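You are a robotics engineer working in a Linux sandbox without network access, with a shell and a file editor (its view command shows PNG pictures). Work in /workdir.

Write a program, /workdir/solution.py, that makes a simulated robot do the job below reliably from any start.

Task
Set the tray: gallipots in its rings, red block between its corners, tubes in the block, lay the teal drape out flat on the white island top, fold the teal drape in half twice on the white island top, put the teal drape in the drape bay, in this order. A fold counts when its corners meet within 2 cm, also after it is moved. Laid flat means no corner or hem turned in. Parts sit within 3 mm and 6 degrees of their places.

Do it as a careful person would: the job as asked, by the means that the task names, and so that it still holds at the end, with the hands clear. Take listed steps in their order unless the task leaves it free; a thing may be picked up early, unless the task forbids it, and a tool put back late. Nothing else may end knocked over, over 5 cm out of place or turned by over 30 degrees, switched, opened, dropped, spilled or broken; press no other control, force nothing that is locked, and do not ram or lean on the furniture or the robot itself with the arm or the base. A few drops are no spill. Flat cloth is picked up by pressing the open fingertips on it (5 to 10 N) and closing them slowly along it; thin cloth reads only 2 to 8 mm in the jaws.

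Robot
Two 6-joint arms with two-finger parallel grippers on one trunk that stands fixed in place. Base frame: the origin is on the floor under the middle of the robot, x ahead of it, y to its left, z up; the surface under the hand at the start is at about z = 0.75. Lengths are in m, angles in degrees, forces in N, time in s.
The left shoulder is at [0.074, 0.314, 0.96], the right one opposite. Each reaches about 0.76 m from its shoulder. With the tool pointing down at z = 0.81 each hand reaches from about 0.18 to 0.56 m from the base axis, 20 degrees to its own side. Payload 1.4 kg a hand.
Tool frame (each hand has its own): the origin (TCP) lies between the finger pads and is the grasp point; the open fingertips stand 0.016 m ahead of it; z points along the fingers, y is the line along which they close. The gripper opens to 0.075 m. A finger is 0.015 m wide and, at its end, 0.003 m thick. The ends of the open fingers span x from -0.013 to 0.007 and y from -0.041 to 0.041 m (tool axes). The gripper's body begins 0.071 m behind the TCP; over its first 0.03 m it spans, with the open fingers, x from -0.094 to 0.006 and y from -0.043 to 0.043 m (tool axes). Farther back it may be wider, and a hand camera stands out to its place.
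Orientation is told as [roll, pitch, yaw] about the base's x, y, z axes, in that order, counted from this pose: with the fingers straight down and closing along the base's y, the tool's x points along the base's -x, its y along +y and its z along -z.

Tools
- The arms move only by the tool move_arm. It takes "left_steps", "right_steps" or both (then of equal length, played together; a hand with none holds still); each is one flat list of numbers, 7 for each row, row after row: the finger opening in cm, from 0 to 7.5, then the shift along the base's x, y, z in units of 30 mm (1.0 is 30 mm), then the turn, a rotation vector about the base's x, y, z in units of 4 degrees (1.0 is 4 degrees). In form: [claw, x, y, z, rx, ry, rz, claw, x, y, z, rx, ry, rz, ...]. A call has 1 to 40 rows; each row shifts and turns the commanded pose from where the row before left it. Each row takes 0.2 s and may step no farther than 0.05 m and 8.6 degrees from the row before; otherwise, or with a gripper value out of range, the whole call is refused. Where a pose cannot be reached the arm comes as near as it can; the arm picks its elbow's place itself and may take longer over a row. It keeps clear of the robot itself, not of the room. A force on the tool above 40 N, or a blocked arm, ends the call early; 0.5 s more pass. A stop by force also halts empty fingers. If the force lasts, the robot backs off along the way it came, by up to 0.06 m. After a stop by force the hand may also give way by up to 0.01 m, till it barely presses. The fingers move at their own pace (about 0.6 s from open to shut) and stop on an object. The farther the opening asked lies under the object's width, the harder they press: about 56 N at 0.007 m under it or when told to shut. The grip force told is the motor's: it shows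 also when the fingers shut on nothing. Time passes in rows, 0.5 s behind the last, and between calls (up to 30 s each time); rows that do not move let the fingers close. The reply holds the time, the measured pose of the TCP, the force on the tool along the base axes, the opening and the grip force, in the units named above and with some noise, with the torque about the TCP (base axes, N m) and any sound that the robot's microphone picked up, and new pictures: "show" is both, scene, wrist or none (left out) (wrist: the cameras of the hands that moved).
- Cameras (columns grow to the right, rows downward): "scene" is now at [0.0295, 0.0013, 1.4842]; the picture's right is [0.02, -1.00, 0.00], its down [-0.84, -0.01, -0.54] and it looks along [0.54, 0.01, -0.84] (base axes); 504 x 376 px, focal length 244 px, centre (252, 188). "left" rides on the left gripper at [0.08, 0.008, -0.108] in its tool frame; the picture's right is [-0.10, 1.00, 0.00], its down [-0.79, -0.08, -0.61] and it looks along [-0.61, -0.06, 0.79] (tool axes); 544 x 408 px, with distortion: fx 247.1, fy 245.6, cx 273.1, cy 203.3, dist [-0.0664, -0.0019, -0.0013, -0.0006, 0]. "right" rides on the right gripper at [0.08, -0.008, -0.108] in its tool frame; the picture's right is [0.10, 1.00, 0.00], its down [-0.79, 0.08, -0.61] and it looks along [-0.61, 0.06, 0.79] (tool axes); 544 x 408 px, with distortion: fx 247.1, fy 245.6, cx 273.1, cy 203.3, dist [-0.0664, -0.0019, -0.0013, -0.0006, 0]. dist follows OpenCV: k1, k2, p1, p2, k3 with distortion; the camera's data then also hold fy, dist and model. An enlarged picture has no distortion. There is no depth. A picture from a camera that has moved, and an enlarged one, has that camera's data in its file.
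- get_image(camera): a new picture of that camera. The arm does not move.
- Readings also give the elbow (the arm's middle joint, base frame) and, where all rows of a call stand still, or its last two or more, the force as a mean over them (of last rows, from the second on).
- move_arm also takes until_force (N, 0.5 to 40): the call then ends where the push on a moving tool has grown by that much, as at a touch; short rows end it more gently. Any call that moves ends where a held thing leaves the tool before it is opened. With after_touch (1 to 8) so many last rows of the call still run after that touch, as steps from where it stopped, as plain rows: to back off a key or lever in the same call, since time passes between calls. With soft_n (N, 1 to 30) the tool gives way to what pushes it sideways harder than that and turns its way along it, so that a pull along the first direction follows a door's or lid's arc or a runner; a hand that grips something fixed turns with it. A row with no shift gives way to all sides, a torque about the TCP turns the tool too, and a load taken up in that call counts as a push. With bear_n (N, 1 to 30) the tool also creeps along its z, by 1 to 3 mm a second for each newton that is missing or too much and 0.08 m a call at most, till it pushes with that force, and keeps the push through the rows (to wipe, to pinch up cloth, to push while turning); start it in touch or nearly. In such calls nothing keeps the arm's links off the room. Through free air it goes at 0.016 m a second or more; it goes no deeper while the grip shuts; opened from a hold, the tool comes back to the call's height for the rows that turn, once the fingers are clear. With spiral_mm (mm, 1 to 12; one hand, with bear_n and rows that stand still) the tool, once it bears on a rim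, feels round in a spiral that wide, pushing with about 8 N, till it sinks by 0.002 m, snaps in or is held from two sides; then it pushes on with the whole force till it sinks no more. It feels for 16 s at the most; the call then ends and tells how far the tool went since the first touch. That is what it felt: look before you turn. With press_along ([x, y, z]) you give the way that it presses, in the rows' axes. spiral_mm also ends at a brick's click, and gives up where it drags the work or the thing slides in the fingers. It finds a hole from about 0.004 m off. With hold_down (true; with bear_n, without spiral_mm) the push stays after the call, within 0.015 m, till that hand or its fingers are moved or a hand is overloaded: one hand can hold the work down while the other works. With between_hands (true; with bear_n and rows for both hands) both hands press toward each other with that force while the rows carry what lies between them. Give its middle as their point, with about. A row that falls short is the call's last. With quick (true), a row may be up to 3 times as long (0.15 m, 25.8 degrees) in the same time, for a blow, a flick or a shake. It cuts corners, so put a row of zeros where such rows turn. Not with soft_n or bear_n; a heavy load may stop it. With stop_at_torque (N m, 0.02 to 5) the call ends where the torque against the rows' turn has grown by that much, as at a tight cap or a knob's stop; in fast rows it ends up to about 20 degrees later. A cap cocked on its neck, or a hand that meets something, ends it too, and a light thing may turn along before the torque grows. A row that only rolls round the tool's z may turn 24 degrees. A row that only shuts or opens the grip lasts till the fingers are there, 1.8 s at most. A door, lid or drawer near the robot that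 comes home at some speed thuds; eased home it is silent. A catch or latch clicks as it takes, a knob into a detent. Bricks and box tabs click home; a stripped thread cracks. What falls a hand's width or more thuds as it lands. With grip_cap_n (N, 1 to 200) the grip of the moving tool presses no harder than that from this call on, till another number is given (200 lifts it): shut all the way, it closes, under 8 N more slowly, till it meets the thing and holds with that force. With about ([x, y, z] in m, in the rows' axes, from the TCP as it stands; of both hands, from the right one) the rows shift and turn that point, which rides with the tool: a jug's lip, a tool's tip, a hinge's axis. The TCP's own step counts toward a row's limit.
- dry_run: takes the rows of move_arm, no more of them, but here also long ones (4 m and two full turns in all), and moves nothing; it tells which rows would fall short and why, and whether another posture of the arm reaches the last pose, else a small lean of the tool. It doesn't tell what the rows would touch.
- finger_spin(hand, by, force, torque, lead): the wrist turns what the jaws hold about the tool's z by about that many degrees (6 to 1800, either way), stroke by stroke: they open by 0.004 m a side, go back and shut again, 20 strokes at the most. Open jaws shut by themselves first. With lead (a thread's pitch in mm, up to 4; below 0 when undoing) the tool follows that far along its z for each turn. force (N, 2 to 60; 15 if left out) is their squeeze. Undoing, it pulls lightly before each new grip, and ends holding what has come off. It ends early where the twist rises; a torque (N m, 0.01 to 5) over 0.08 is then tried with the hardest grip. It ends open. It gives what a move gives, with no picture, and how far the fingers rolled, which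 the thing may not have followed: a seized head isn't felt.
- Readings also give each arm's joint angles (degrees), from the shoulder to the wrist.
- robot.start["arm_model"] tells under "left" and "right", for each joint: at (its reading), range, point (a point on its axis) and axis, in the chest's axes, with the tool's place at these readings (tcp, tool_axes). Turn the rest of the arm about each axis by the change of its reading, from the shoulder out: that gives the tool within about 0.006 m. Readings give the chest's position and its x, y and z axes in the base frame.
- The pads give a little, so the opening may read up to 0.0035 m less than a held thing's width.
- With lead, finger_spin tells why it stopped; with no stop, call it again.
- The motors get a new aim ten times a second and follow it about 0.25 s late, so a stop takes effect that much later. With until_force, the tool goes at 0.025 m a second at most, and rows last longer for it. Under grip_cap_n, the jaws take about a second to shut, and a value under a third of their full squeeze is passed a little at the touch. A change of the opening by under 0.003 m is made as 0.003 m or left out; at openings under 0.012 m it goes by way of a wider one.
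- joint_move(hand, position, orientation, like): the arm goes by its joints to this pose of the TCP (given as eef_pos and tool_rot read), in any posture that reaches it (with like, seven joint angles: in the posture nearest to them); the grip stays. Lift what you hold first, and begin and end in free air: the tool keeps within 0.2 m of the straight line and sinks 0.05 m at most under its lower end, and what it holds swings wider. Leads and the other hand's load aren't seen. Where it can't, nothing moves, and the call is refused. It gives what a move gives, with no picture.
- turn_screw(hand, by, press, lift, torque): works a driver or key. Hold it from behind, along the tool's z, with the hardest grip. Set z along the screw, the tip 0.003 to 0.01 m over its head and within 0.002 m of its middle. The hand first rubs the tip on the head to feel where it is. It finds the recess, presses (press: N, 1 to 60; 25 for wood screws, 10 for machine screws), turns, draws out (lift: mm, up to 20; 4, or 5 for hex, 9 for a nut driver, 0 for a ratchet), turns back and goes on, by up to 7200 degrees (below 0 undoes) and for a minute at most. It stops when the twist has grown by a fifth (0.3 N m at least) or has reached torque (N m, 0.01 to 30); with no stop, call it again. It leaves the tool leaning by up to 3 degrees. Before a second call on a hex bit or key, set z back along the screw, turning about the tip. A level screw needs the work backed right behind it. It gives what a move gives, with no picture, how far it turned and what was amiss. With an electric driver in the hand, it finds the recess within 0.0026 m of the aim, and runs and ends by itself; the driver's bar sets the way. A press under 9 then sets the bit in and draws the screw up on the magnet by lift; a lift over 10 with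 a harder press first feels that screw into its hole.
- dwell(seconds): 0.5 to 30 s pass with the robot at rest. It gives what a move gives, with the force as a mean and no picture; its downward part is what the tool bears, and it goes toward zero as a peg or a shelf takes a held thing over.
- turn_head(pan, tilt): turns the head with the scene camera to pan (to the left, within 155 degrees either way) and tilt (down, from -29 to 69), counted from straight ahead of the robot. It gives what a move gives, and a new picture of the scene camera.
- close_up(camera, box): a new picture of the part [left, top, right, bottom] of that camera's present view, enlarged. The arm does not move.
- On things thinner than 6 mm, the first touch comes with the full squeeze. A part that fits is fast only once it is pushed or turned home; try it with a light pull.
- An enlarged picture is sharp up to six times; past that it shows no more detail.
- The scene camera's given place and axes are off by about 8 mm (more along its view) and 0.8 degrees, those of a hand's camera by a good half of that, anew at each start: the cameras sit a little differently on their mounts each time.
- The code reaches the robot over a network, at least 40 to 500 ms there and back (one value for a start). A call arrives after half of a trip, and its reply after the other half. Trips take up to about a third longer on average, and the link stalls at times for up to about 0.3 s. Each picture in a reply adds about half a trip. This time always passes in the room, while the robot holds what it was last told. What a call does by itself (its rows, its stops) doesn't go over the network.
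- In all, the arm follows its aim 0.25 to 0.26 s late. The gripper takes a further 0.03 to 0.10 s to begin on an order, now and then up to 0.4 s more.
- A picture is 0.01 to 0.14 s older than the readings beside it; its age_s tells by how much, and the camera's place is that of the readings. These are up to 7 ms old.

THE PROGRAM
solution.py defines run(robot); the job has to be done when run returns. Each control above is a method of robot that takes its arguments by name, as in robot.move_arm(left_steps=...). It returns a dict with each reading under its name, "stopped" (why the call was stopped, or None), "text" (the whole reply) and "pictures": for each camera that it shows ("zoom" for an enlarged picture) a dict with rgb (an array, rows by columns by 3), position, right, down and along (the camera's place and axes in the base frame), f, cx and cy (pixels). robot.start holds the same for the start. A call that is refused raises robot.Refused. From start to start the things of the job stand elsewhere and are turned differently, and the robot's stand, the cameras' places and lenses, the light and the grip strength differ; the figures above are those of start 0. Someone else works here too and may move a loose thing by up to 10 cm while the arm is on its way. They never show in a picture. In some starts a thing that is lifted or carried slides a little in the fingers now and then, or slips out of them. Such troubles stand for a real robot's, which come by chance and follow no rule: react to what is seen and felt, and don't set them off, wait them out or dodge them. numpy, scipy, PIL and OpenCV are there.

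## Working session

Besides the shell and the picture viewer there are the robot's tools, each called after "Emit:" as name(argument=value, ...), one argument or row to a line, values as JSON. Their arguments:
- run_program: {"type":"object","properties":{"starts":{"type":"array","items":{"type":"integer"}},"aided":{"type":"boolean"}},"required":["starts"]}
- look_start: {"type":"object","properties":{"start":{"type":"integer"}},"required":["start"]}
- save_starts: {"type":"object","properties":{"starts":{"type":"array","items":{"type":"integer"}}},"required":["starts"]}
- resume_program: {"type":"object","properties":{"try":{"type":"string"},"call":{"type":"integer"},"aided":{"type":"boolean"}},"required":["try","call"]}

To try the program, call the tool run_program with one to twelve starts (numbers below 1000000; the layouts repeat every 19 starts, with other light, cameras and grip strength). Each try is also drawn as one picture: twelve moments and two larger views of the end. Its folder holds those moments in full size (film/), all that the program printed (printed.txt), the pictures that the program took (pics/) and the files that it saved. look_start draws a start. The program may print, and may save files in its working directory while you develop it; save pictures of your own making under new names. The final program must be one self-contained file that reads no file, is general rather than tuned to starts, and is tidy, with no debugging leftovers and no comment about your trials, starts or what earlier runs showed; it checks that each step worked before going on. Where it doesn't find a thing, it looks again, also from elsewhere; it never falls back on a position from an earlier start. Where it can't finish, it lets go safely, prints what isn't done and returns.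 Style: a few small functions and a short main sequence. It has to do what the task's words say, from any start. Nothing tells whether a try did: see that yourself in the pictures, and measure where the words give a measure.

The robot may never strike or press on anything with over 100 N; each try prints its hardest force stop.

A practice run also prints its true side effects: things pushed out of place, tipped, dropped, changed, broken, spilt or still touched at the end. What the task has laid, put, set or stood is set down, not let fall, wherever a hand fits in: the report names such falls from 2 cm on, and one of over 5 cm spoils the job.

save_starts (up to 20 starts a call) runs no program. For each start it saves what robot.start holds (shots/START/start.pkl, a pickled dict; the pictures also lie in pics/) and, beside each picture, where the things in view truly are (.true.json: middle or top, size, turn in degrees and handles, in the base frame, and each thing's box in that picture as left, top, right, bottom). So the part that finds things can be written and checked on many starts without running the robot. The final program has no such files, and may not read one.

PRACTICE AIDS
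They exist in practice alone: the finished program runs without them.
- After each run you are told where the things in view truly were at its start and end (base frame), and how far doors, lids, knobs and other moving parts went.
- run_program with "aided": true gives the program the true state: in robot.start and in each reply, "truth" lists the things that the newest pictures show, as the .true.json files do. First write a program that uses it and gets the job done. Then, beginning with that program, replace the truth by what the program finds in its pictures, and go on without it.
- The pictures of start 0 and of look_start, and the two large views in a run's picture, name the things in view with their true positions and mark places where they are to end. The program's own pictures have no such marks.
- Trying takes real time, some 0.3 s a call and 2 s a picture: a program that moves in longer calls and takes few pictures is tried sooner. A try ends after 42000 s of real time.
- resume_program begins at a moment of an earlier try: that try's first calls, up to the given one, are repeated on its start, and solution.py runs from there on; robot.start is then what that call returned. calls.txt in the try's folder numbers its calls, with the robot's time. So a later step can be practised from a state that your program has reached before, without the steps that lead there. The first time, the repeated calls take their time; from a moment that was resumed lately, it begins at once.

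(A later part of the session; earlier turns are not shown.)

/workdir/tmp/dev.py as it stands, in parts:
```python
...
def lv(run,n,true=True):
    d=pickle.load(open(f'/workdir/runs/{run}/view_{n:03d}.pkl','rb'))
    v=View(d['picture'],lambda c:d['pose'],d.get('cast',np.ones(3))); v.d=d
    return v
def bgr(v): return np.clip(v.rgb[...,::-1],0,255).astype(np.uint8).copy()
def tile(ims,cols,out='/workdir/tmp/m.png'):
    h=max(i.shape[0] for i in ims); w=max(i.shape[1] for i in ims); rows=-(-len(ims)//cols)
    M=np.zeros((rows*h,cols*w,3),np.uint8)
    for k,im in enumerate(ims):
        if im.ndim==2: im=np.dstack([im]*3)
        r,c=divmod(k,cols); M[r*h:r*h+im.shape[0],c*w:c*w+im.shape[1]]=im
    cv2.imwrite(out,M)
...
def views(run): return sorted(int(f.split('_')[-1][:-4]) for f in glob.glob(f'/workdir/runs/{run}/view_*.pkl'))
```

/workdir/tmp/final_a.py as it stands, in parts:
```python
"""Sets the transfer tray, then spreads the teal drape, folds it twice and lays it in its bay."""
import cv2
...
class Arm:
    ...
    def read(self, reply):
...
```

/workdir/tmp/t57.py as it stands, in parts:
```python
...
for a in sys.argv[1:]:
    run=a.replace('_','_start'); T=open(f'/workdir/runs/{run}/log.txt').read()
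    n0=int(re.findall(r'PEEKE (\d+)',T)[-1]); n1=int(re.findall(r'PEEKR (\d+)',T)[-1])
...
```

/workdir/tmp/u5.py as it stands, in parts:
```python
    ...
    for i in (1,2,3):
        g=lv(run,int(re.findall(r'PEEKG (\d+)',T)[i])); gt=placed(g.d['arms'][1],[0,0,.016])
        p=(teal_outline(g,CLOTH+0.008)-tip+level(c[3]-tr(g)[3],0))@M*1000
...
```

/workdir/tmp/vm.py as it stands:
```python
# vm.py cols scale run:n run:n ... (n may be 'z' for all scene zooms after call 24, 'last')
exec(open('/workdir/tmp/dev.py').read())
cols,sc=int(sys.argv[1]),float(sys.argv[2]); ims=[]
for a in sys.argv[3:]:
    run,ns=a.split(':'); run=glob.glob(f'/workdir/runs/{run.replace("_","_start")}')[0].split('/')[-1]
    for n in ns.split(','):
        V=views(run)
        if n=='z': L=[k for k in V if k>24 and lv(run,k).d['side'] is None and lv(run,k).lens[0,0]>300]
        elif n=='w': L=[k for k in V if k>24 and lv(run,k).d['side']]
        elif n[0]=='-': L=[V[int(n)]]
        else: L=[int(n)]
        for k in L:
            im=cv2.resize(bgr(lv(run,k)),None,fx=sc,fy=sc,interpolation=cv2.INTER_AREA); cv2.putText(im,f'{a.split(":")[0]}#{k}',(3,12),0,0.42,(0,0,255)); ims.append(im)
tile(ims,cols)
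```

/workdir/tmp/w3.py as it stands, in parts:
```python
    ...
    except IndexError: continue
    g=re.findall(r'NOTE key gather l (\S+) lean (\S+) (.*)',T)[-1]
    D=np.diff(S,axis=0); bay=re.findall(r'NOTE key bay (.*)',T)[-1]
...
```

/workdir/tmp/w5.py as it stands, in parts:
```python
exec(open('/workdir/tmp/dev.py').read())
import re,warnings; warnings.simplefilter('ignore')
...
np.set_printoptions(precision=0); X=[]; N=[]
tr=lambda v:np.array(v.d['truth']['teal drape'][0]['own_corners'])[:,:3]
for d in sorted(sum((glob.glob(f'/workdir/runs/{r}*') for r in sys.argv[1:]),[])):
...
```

```bash
cd /workdir && python3 tmp/vm.py 4 0.9 156_181:335,354,355,356,358,359,360,364,374,387,388,393; for s in 181 187 191 194 188 193 184 186 195; do echo == $s; grep "NOTE" runs/156_start$s/log.txt | sed -n '/key reach/,$p' | grep "free\|release" | head -9 | cut -c6-190 | tr '\n' ';' | sed 's/free //g'; echo; done
```

```text
== 181
right None;left ([22, -35], [37, 186]);right ([-39, 6], [-1, -14]);left None;right ([-1, 0], [-1, -14]);left None;right ([1, -1], [0, -10]);left ([41, -40], [77, 150]);release [([492, -264, 769], 'took', [14, 44], 'z', [0.35, -0.77, -0.54], 'y', [0.8, -0.05, 0.59]), ([428, -352, 767], 'took', [14, 23], 'z', [-0.21, 0.6, -0.77], 'y', [-0.95, 0.06, 0.31;
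== 187
right None;left ([5, -65], [58, 179]);right ([-48, -4], [-7, -11]);left None;right ([-2, -2], [-4, -13]);left None;right ([3, -1], [-4, -13]);left None;release [([431, -250, 768], 'took', [14, 55], 'z', [0.06, -0.75, -0.65], 'y', [0.97, -0.1, 0.2]), ([386, -362, 768], 'took', [14, 23], 'z', [-0.34, 0.44, -0.83], 'y', [-0.91, 0.09, 0.41;
== 191
right None;left None;right None;left ([8, -8], [32, 185]);right ([-20, -11], [-3, -12]);left ([2, -1], [34, 184]);right ([-1, -5], [-9, -10]);left ([-1, -2], [31, 182]);release [([432, -170, 770], 'took', [14, 38], 'z', [0.03, -0.6, -0.8], 'y', [0.99, -0.1, 0.11]), ([414, -306, 769], 'took', [14, 23], 'z', [-0.32, 0.44, -0.84], 'y', [-0.91, 0.09, 0.4]);
== 194
right None;left None;right ([-8, 12], [5, 22]);left None;right None;left ([20, -20], [31, 187]);right ([-5, -18], [3, -1]);left ([-2, 2], [35, 188]);release [([431, -177, 766], 'took', [14, 45], 'z', [0.26, -0.42, -0.87], 'y', [0.95, -0.05, 0.31]), ([413, -295, 768], 'took', [14, 23], 'z', [-0.17, 0.75, -0.64], 'y', [-0.95, 0.05, 0.;
== 188
right None;left None;right None;left ([10, -10], [37, 195]);right ([-16, -3], [14, 8]);left ([0, 1], [35, 196]);right ([-4, -10], [9, -2]);left ([-5, -2], [33, 198]);release [([438, -157, 766], 'took', [14, 36], 'z', [0.16, -0.42, -0.9], 'y', [0.98, -0.06, 0.21]), ([432, -296, 772], 'took', [14, 23], 'z', [-0.21, 0.6, -0.77], 'y', [-0.95, 0.06, 0.3];
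== 193
right ([-6, 26], [-38, 10]);left None;right ([6, 2], [-32, 12]);left ([2, -8], [-56, 190]);right ([-2, 5], [-34, 17]);left ([0, 0], [-56, 189]);right ([12, -11], [-30, 0]);left ([-2, 3], [-67, 192]);release [([421, -109, 766], 'took', [14, 36], 'z', [-0.31, -0.78, -0.54], 'y', [0.81, 0.08, -0.58]), ([459, -237, 769], 'took', [14, 23], 'z', [-0.33, 0.39, -0.86], 'y', [-0.94, -0.11, ;
== 184
right None;left None;right None;left None;right ([-2, -7], [1, -6]);left ([5, 8], [14, 190]);right ([-2, 0], [-3, -11]);left ([-16, 2], [3, 186]);release [([414, -128, 770], 'took', [14, 37], 'z', [-0.12, -0.51, -0.85], 'y', [0.99, -0.09, -0.08]), ([418, -256, 768], 'took', [14, 23], 'z', [-0.29, 0.61, -0.74], 'y', [-0.91, 0.07, ;
== 186
right None;left ([14, -37], [26, 178]);right ([-24, 3], [-8, -2]);left None;right ([0, 0], [-7, -2]);left ([3, 1], [27, 182]);right ([-1, -1], [-7, -4]);left ([8, -6], [37, 181]);release [([448, -222, 767], 'took', [14, 36], 'z', [0.12, -0.68, -0.73], 'y', [0.98, -0.05, 0.2]), ([419, -344, 768], 'took', [14, 23], 'z', [-0.35, 0.42, -0.84], 'y', [-0.91, 0.04, 0.4;
== 195
right None;left None;right ([-2, 4], [-1, -1]);left ([3, 1], [10, 180]);right ([-3, 1], [-4, 0]);left ([-1, 0], [8, 180]);right ([-1, -10], [-4, -11]);left ([2, 2], [14, 189]);release [([445, -120, 766], 'took', [14, 36], 'z', [-0.03, -0.5, -0.87], 'y', [1.0, -0.04, -0.01]), ([445, -260, 769], 'took', [14, 23], 'z', [-0.33, 0.52, -0.79], 'y', [-0.91, 0.04, 0.;
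```

View /workdir/tmp/m.png

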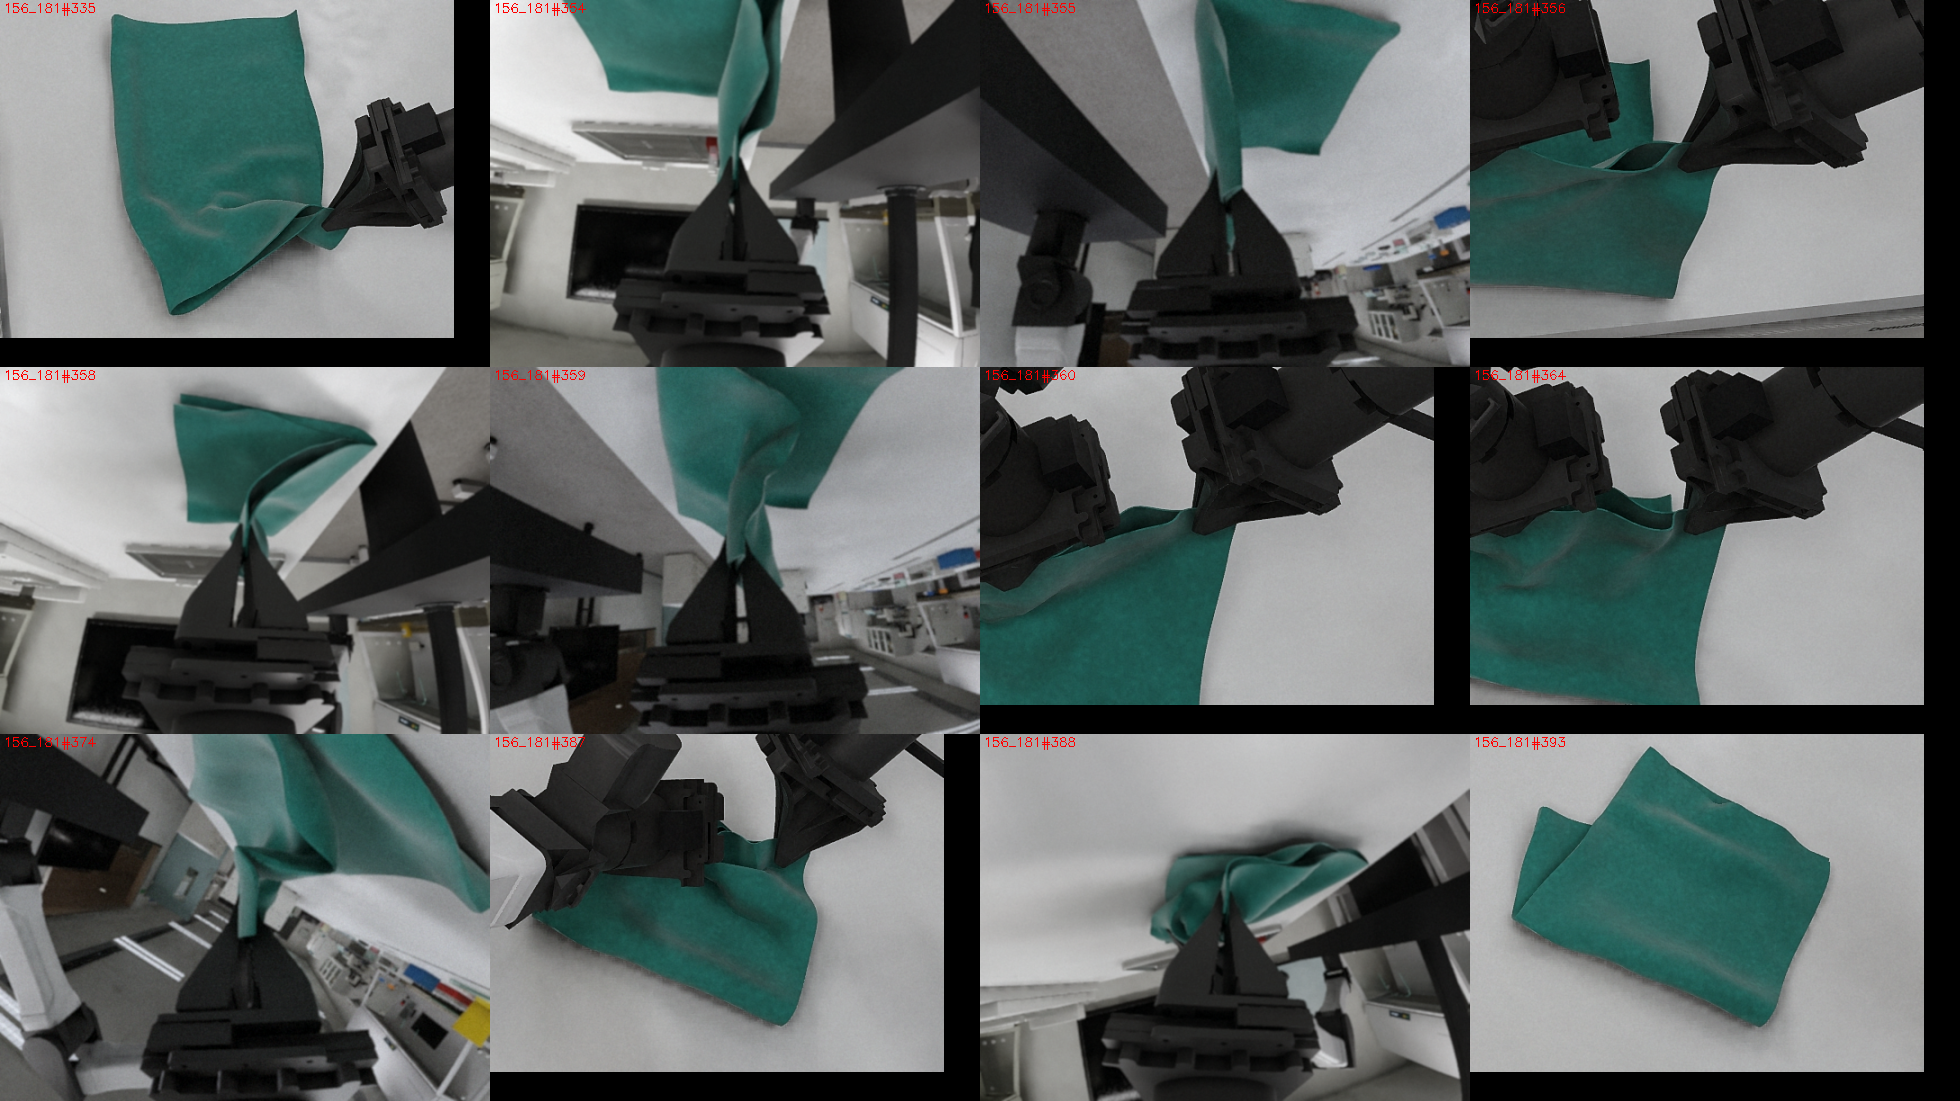

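```bash
cd /workdir && cat > tmp/x1.py <<'E'
exec(open('/workdir/tmp/dev.py').read())
import re
def log(*a): pass
ims=[]
for a in sys.argv[1:]:
    run=a.replace('_','_start'); T=open(f'/workdir/runs/{run}/log.txt').read()
    g=[int(x) for x in re.findall(r'PEEKG (\d+)',T)]; n=lambda k:int(re.findall(rf'PEEK{k} (\d+)',T)[-1])
    i=T.index('NOTE key gather l'); s=[k for k in views(run) if k<int(re.findall(r'#(\d+)',T[:i])[-1]) and not lv(run,k).d['side']][-1]
    for k in (s,g[0],g[-1],n('R'),n('Z')):
        v=lv(run,k); im=bgr(v)
        if not v.d['side']:
            c=np.array(v.d['truth']['teal drape'][0]['own_corners'])[:,:3]
        im=cv2.resize(im,(400,300),interpolation=cv2.INTER_AREA); cv2.putText(im,f'{a}#{k}',(3,12),0,0.42,(0,0,255)); ims.append(im)
tile(ims,5)
E
python3 tmp/x1.py 156_187 156_191 156_194 156_188 156_193
```

```text
(no output)
```

View /workdir/tmp/m.png

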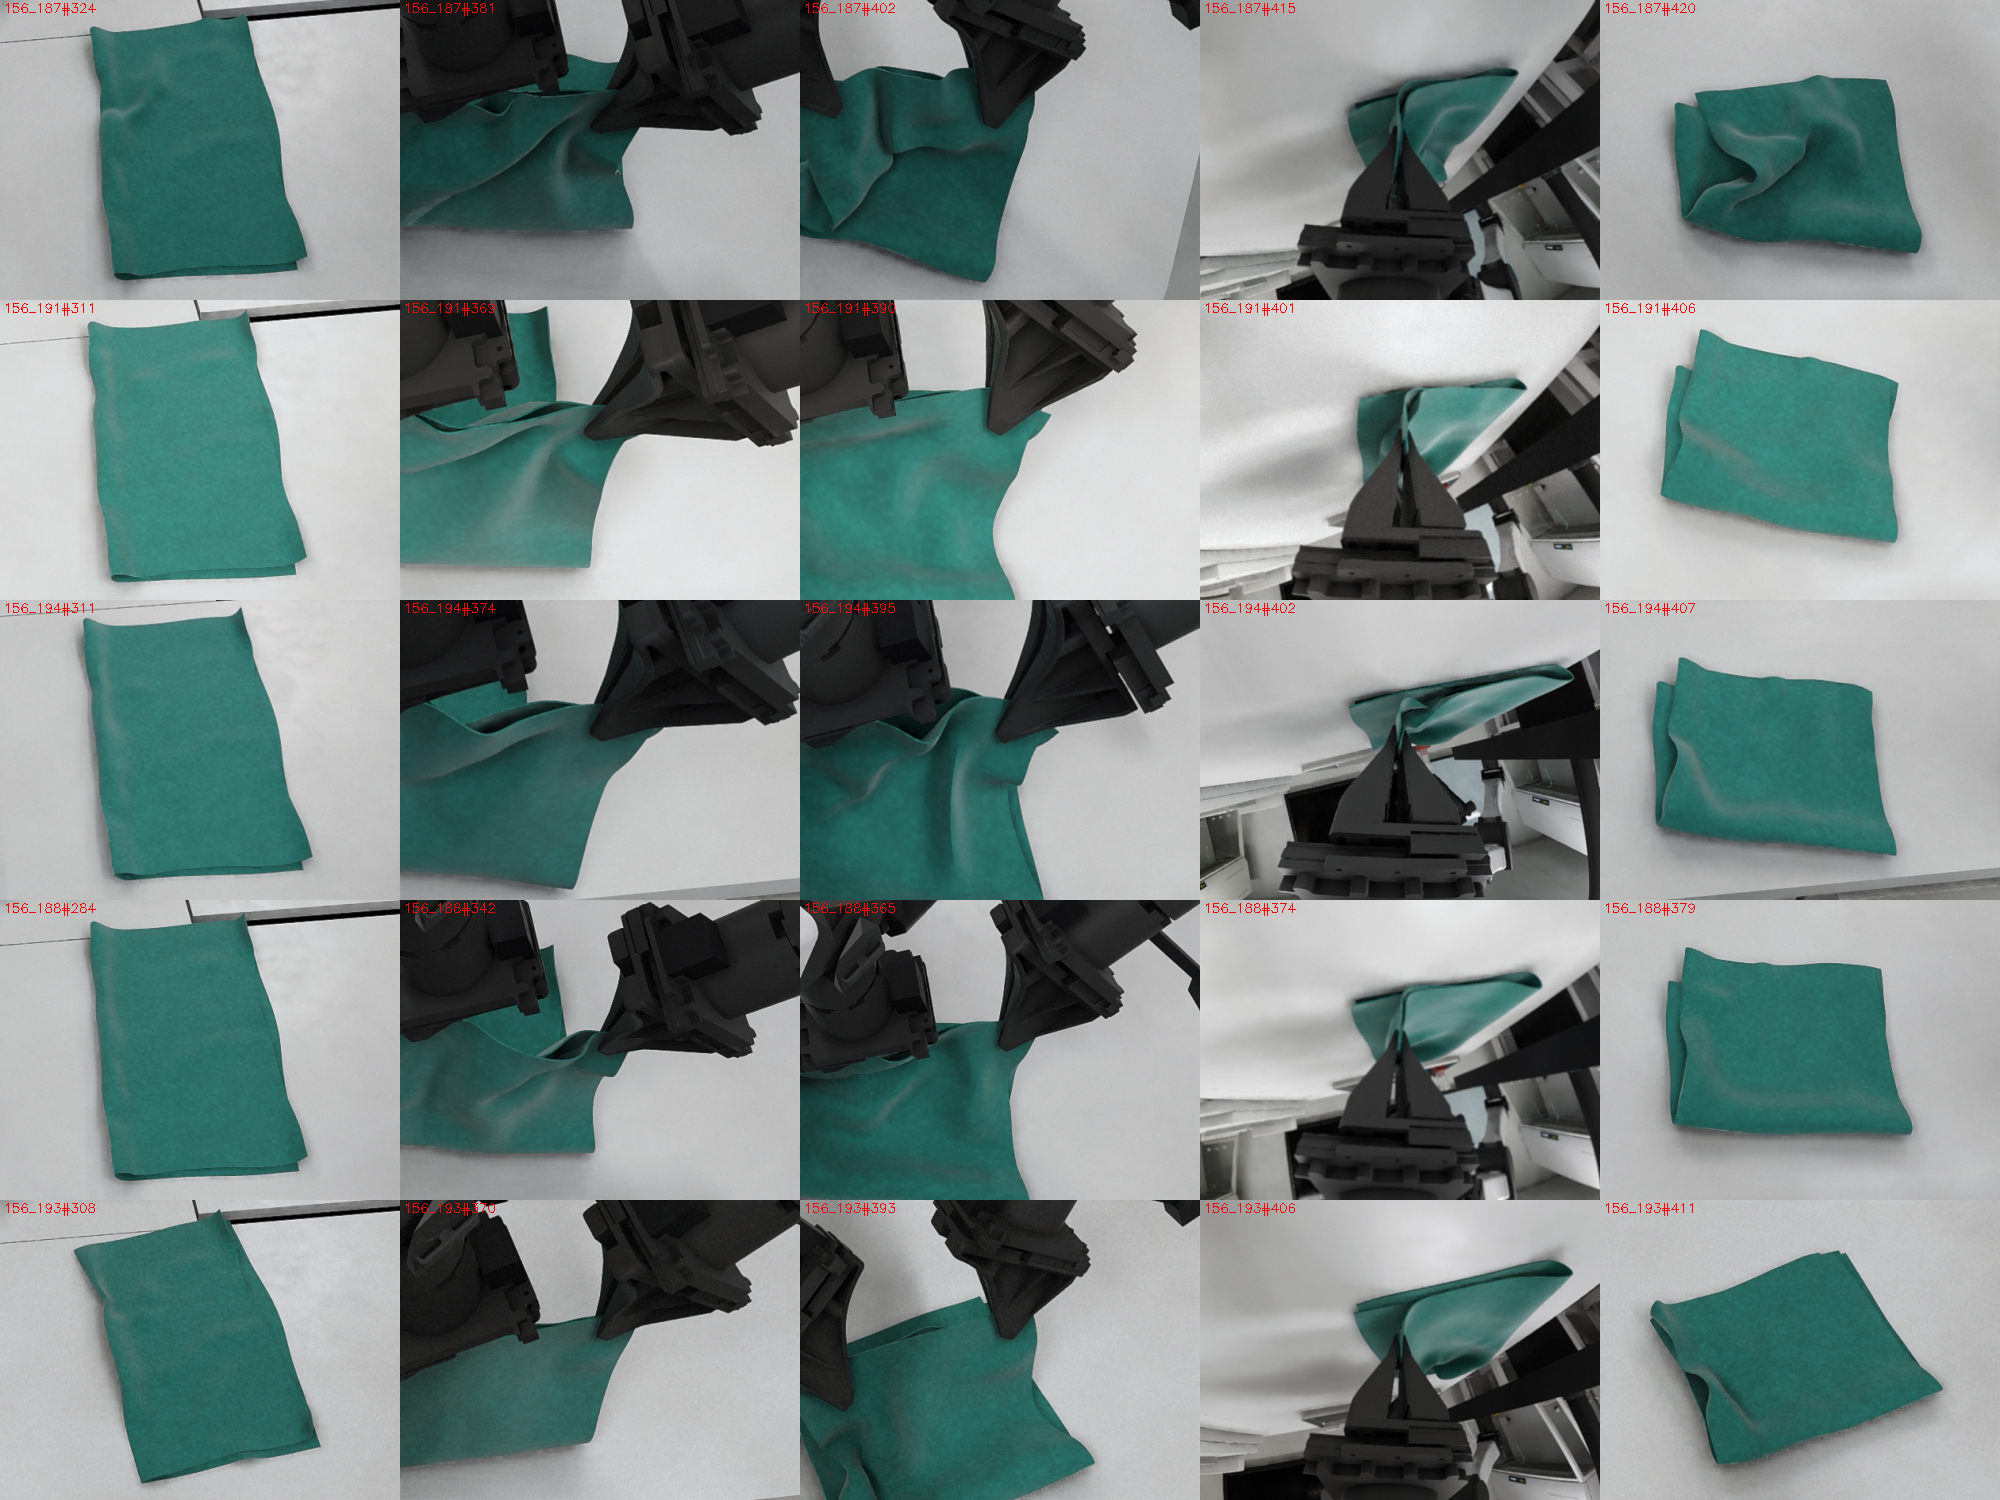

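```bash
cd /workdir && ls && wc -l dev/p*.py && cat f.sh b.sh r.sh && cat dev/e51.py dev/e45.py dev/e47.py
```

```text
__pycache__
b.sh
dev
f.sh
pics
r.sh
runs
shots
solution.py
start0
tmp
  484 dev/p1_base.py
  257 dev/p2_calib.py
  464 dev/p3_parts.py
  112 dev/p4_drape_sight.py
  607 dev/p5_drape.py
   53 dev/p6_main.py
 1977 total
#!/bin/bash
# final build: parts without the development hooks
cd /workdir; python3 - <<'PY'
import re,glob
s=''.join(open(f).read() for f in sorted(glob.glob('dev/p[0-9]_*.py')))
s=re.sub(r'^ *log\(.*\n','',s,flags=re.M)
s=re.sub(r"\bV\('\w+', ((?:[^()]|\([^()]*\))*)\)",r'\1',s)
s=re.sub(r'\n{4,}','\n\n\n',s)
open('solution.py','w').write(s)
PY
python3 -m py_compile solution.py && python3 tmp/undef.py solution.py x; wc solution.py
#!/bin/bash
# development build: parts + debug hooks + experiment
cd /workdir; cat dev/p[0-9]_*.py dev/dbg.py "$@" > solution.py; python3 -m py_compile solution.py && python3 tmp/undef.py solution.py && date
#!/bin/bash
# resume build: r.sh 065_2:fold1,065_0:46 files...
cd /workdir; python3 - "$1" <<'PY'
import sys,base64,pickle,re,glob,numpy as np
L=[]
for item in sys.argv[1].split(','):
    r,d=item.split(':'); r=r.replace('_','_start')
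    if d.isdigit():
        v=pickle.load(open(f'runs/{r}/view_{int(d):03d}.pkl','rb')); casts={}
        for f in sorted(glob.glob(f'runs/{r}/view_*.pkl')):
            w=pickle.load(open(f,'rb')); casts[w['side'] or 'scene']=w['cast']
            if len(casts)==3: break
        o=v['state'][0]['obstacles']; x=o[72,:3]-o[0,:3]; x/=np.linalg.norm(x); T=np.eye(4); T[:3,:3]=np.c_[x,np.cross([0,0,1],x),[0,0,1]]; T[:3,3]=o[0,:3]-T[:3,:3]@[-0.057,0.13,0.010]
        st=dict(arms=v['state'],head=v['head'],casts=casts,n=int(d),tray=T)
    else: st=pickle.load(open(f'runs/{r}/{d}.pkl','rb'))
    st['name']=d; st['run']=r
    m=re.search(rf"^{st['n']} ([0-9.]+)",open(f'runs/{r}/calls.txt').read(),re.M); st['time']=float(m.group(1)) if m else 0
    L.append(base64.b64encode(pickle.dumps(st))); print(r,d,'call',st['n'],st['time'])
open('tmp/state.py','w').write(f'STATE={L!r}\n')
PY
shift; ./b.sh tmp/state.py "$@"
def press_crease(rig): pass
P['bay_y']=0.094
@guarded
def run(robot):
    log('NOTE key V',len(P)); main(robot)
JOB[0]=('x',set_tubes); P['play']=0.04
@guarded
def run(robot):
    log('NOTE key V',len(P)); main(robot)
P['play']=0.04
@guarded
def run(robot):
    rig,tray,name=resumed(robot); chain(rig,tray,*[fold_once,turn_strip,fold_again,stow][['lay_flat','fold_once','turned','fold_again'].index(name):3])
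```

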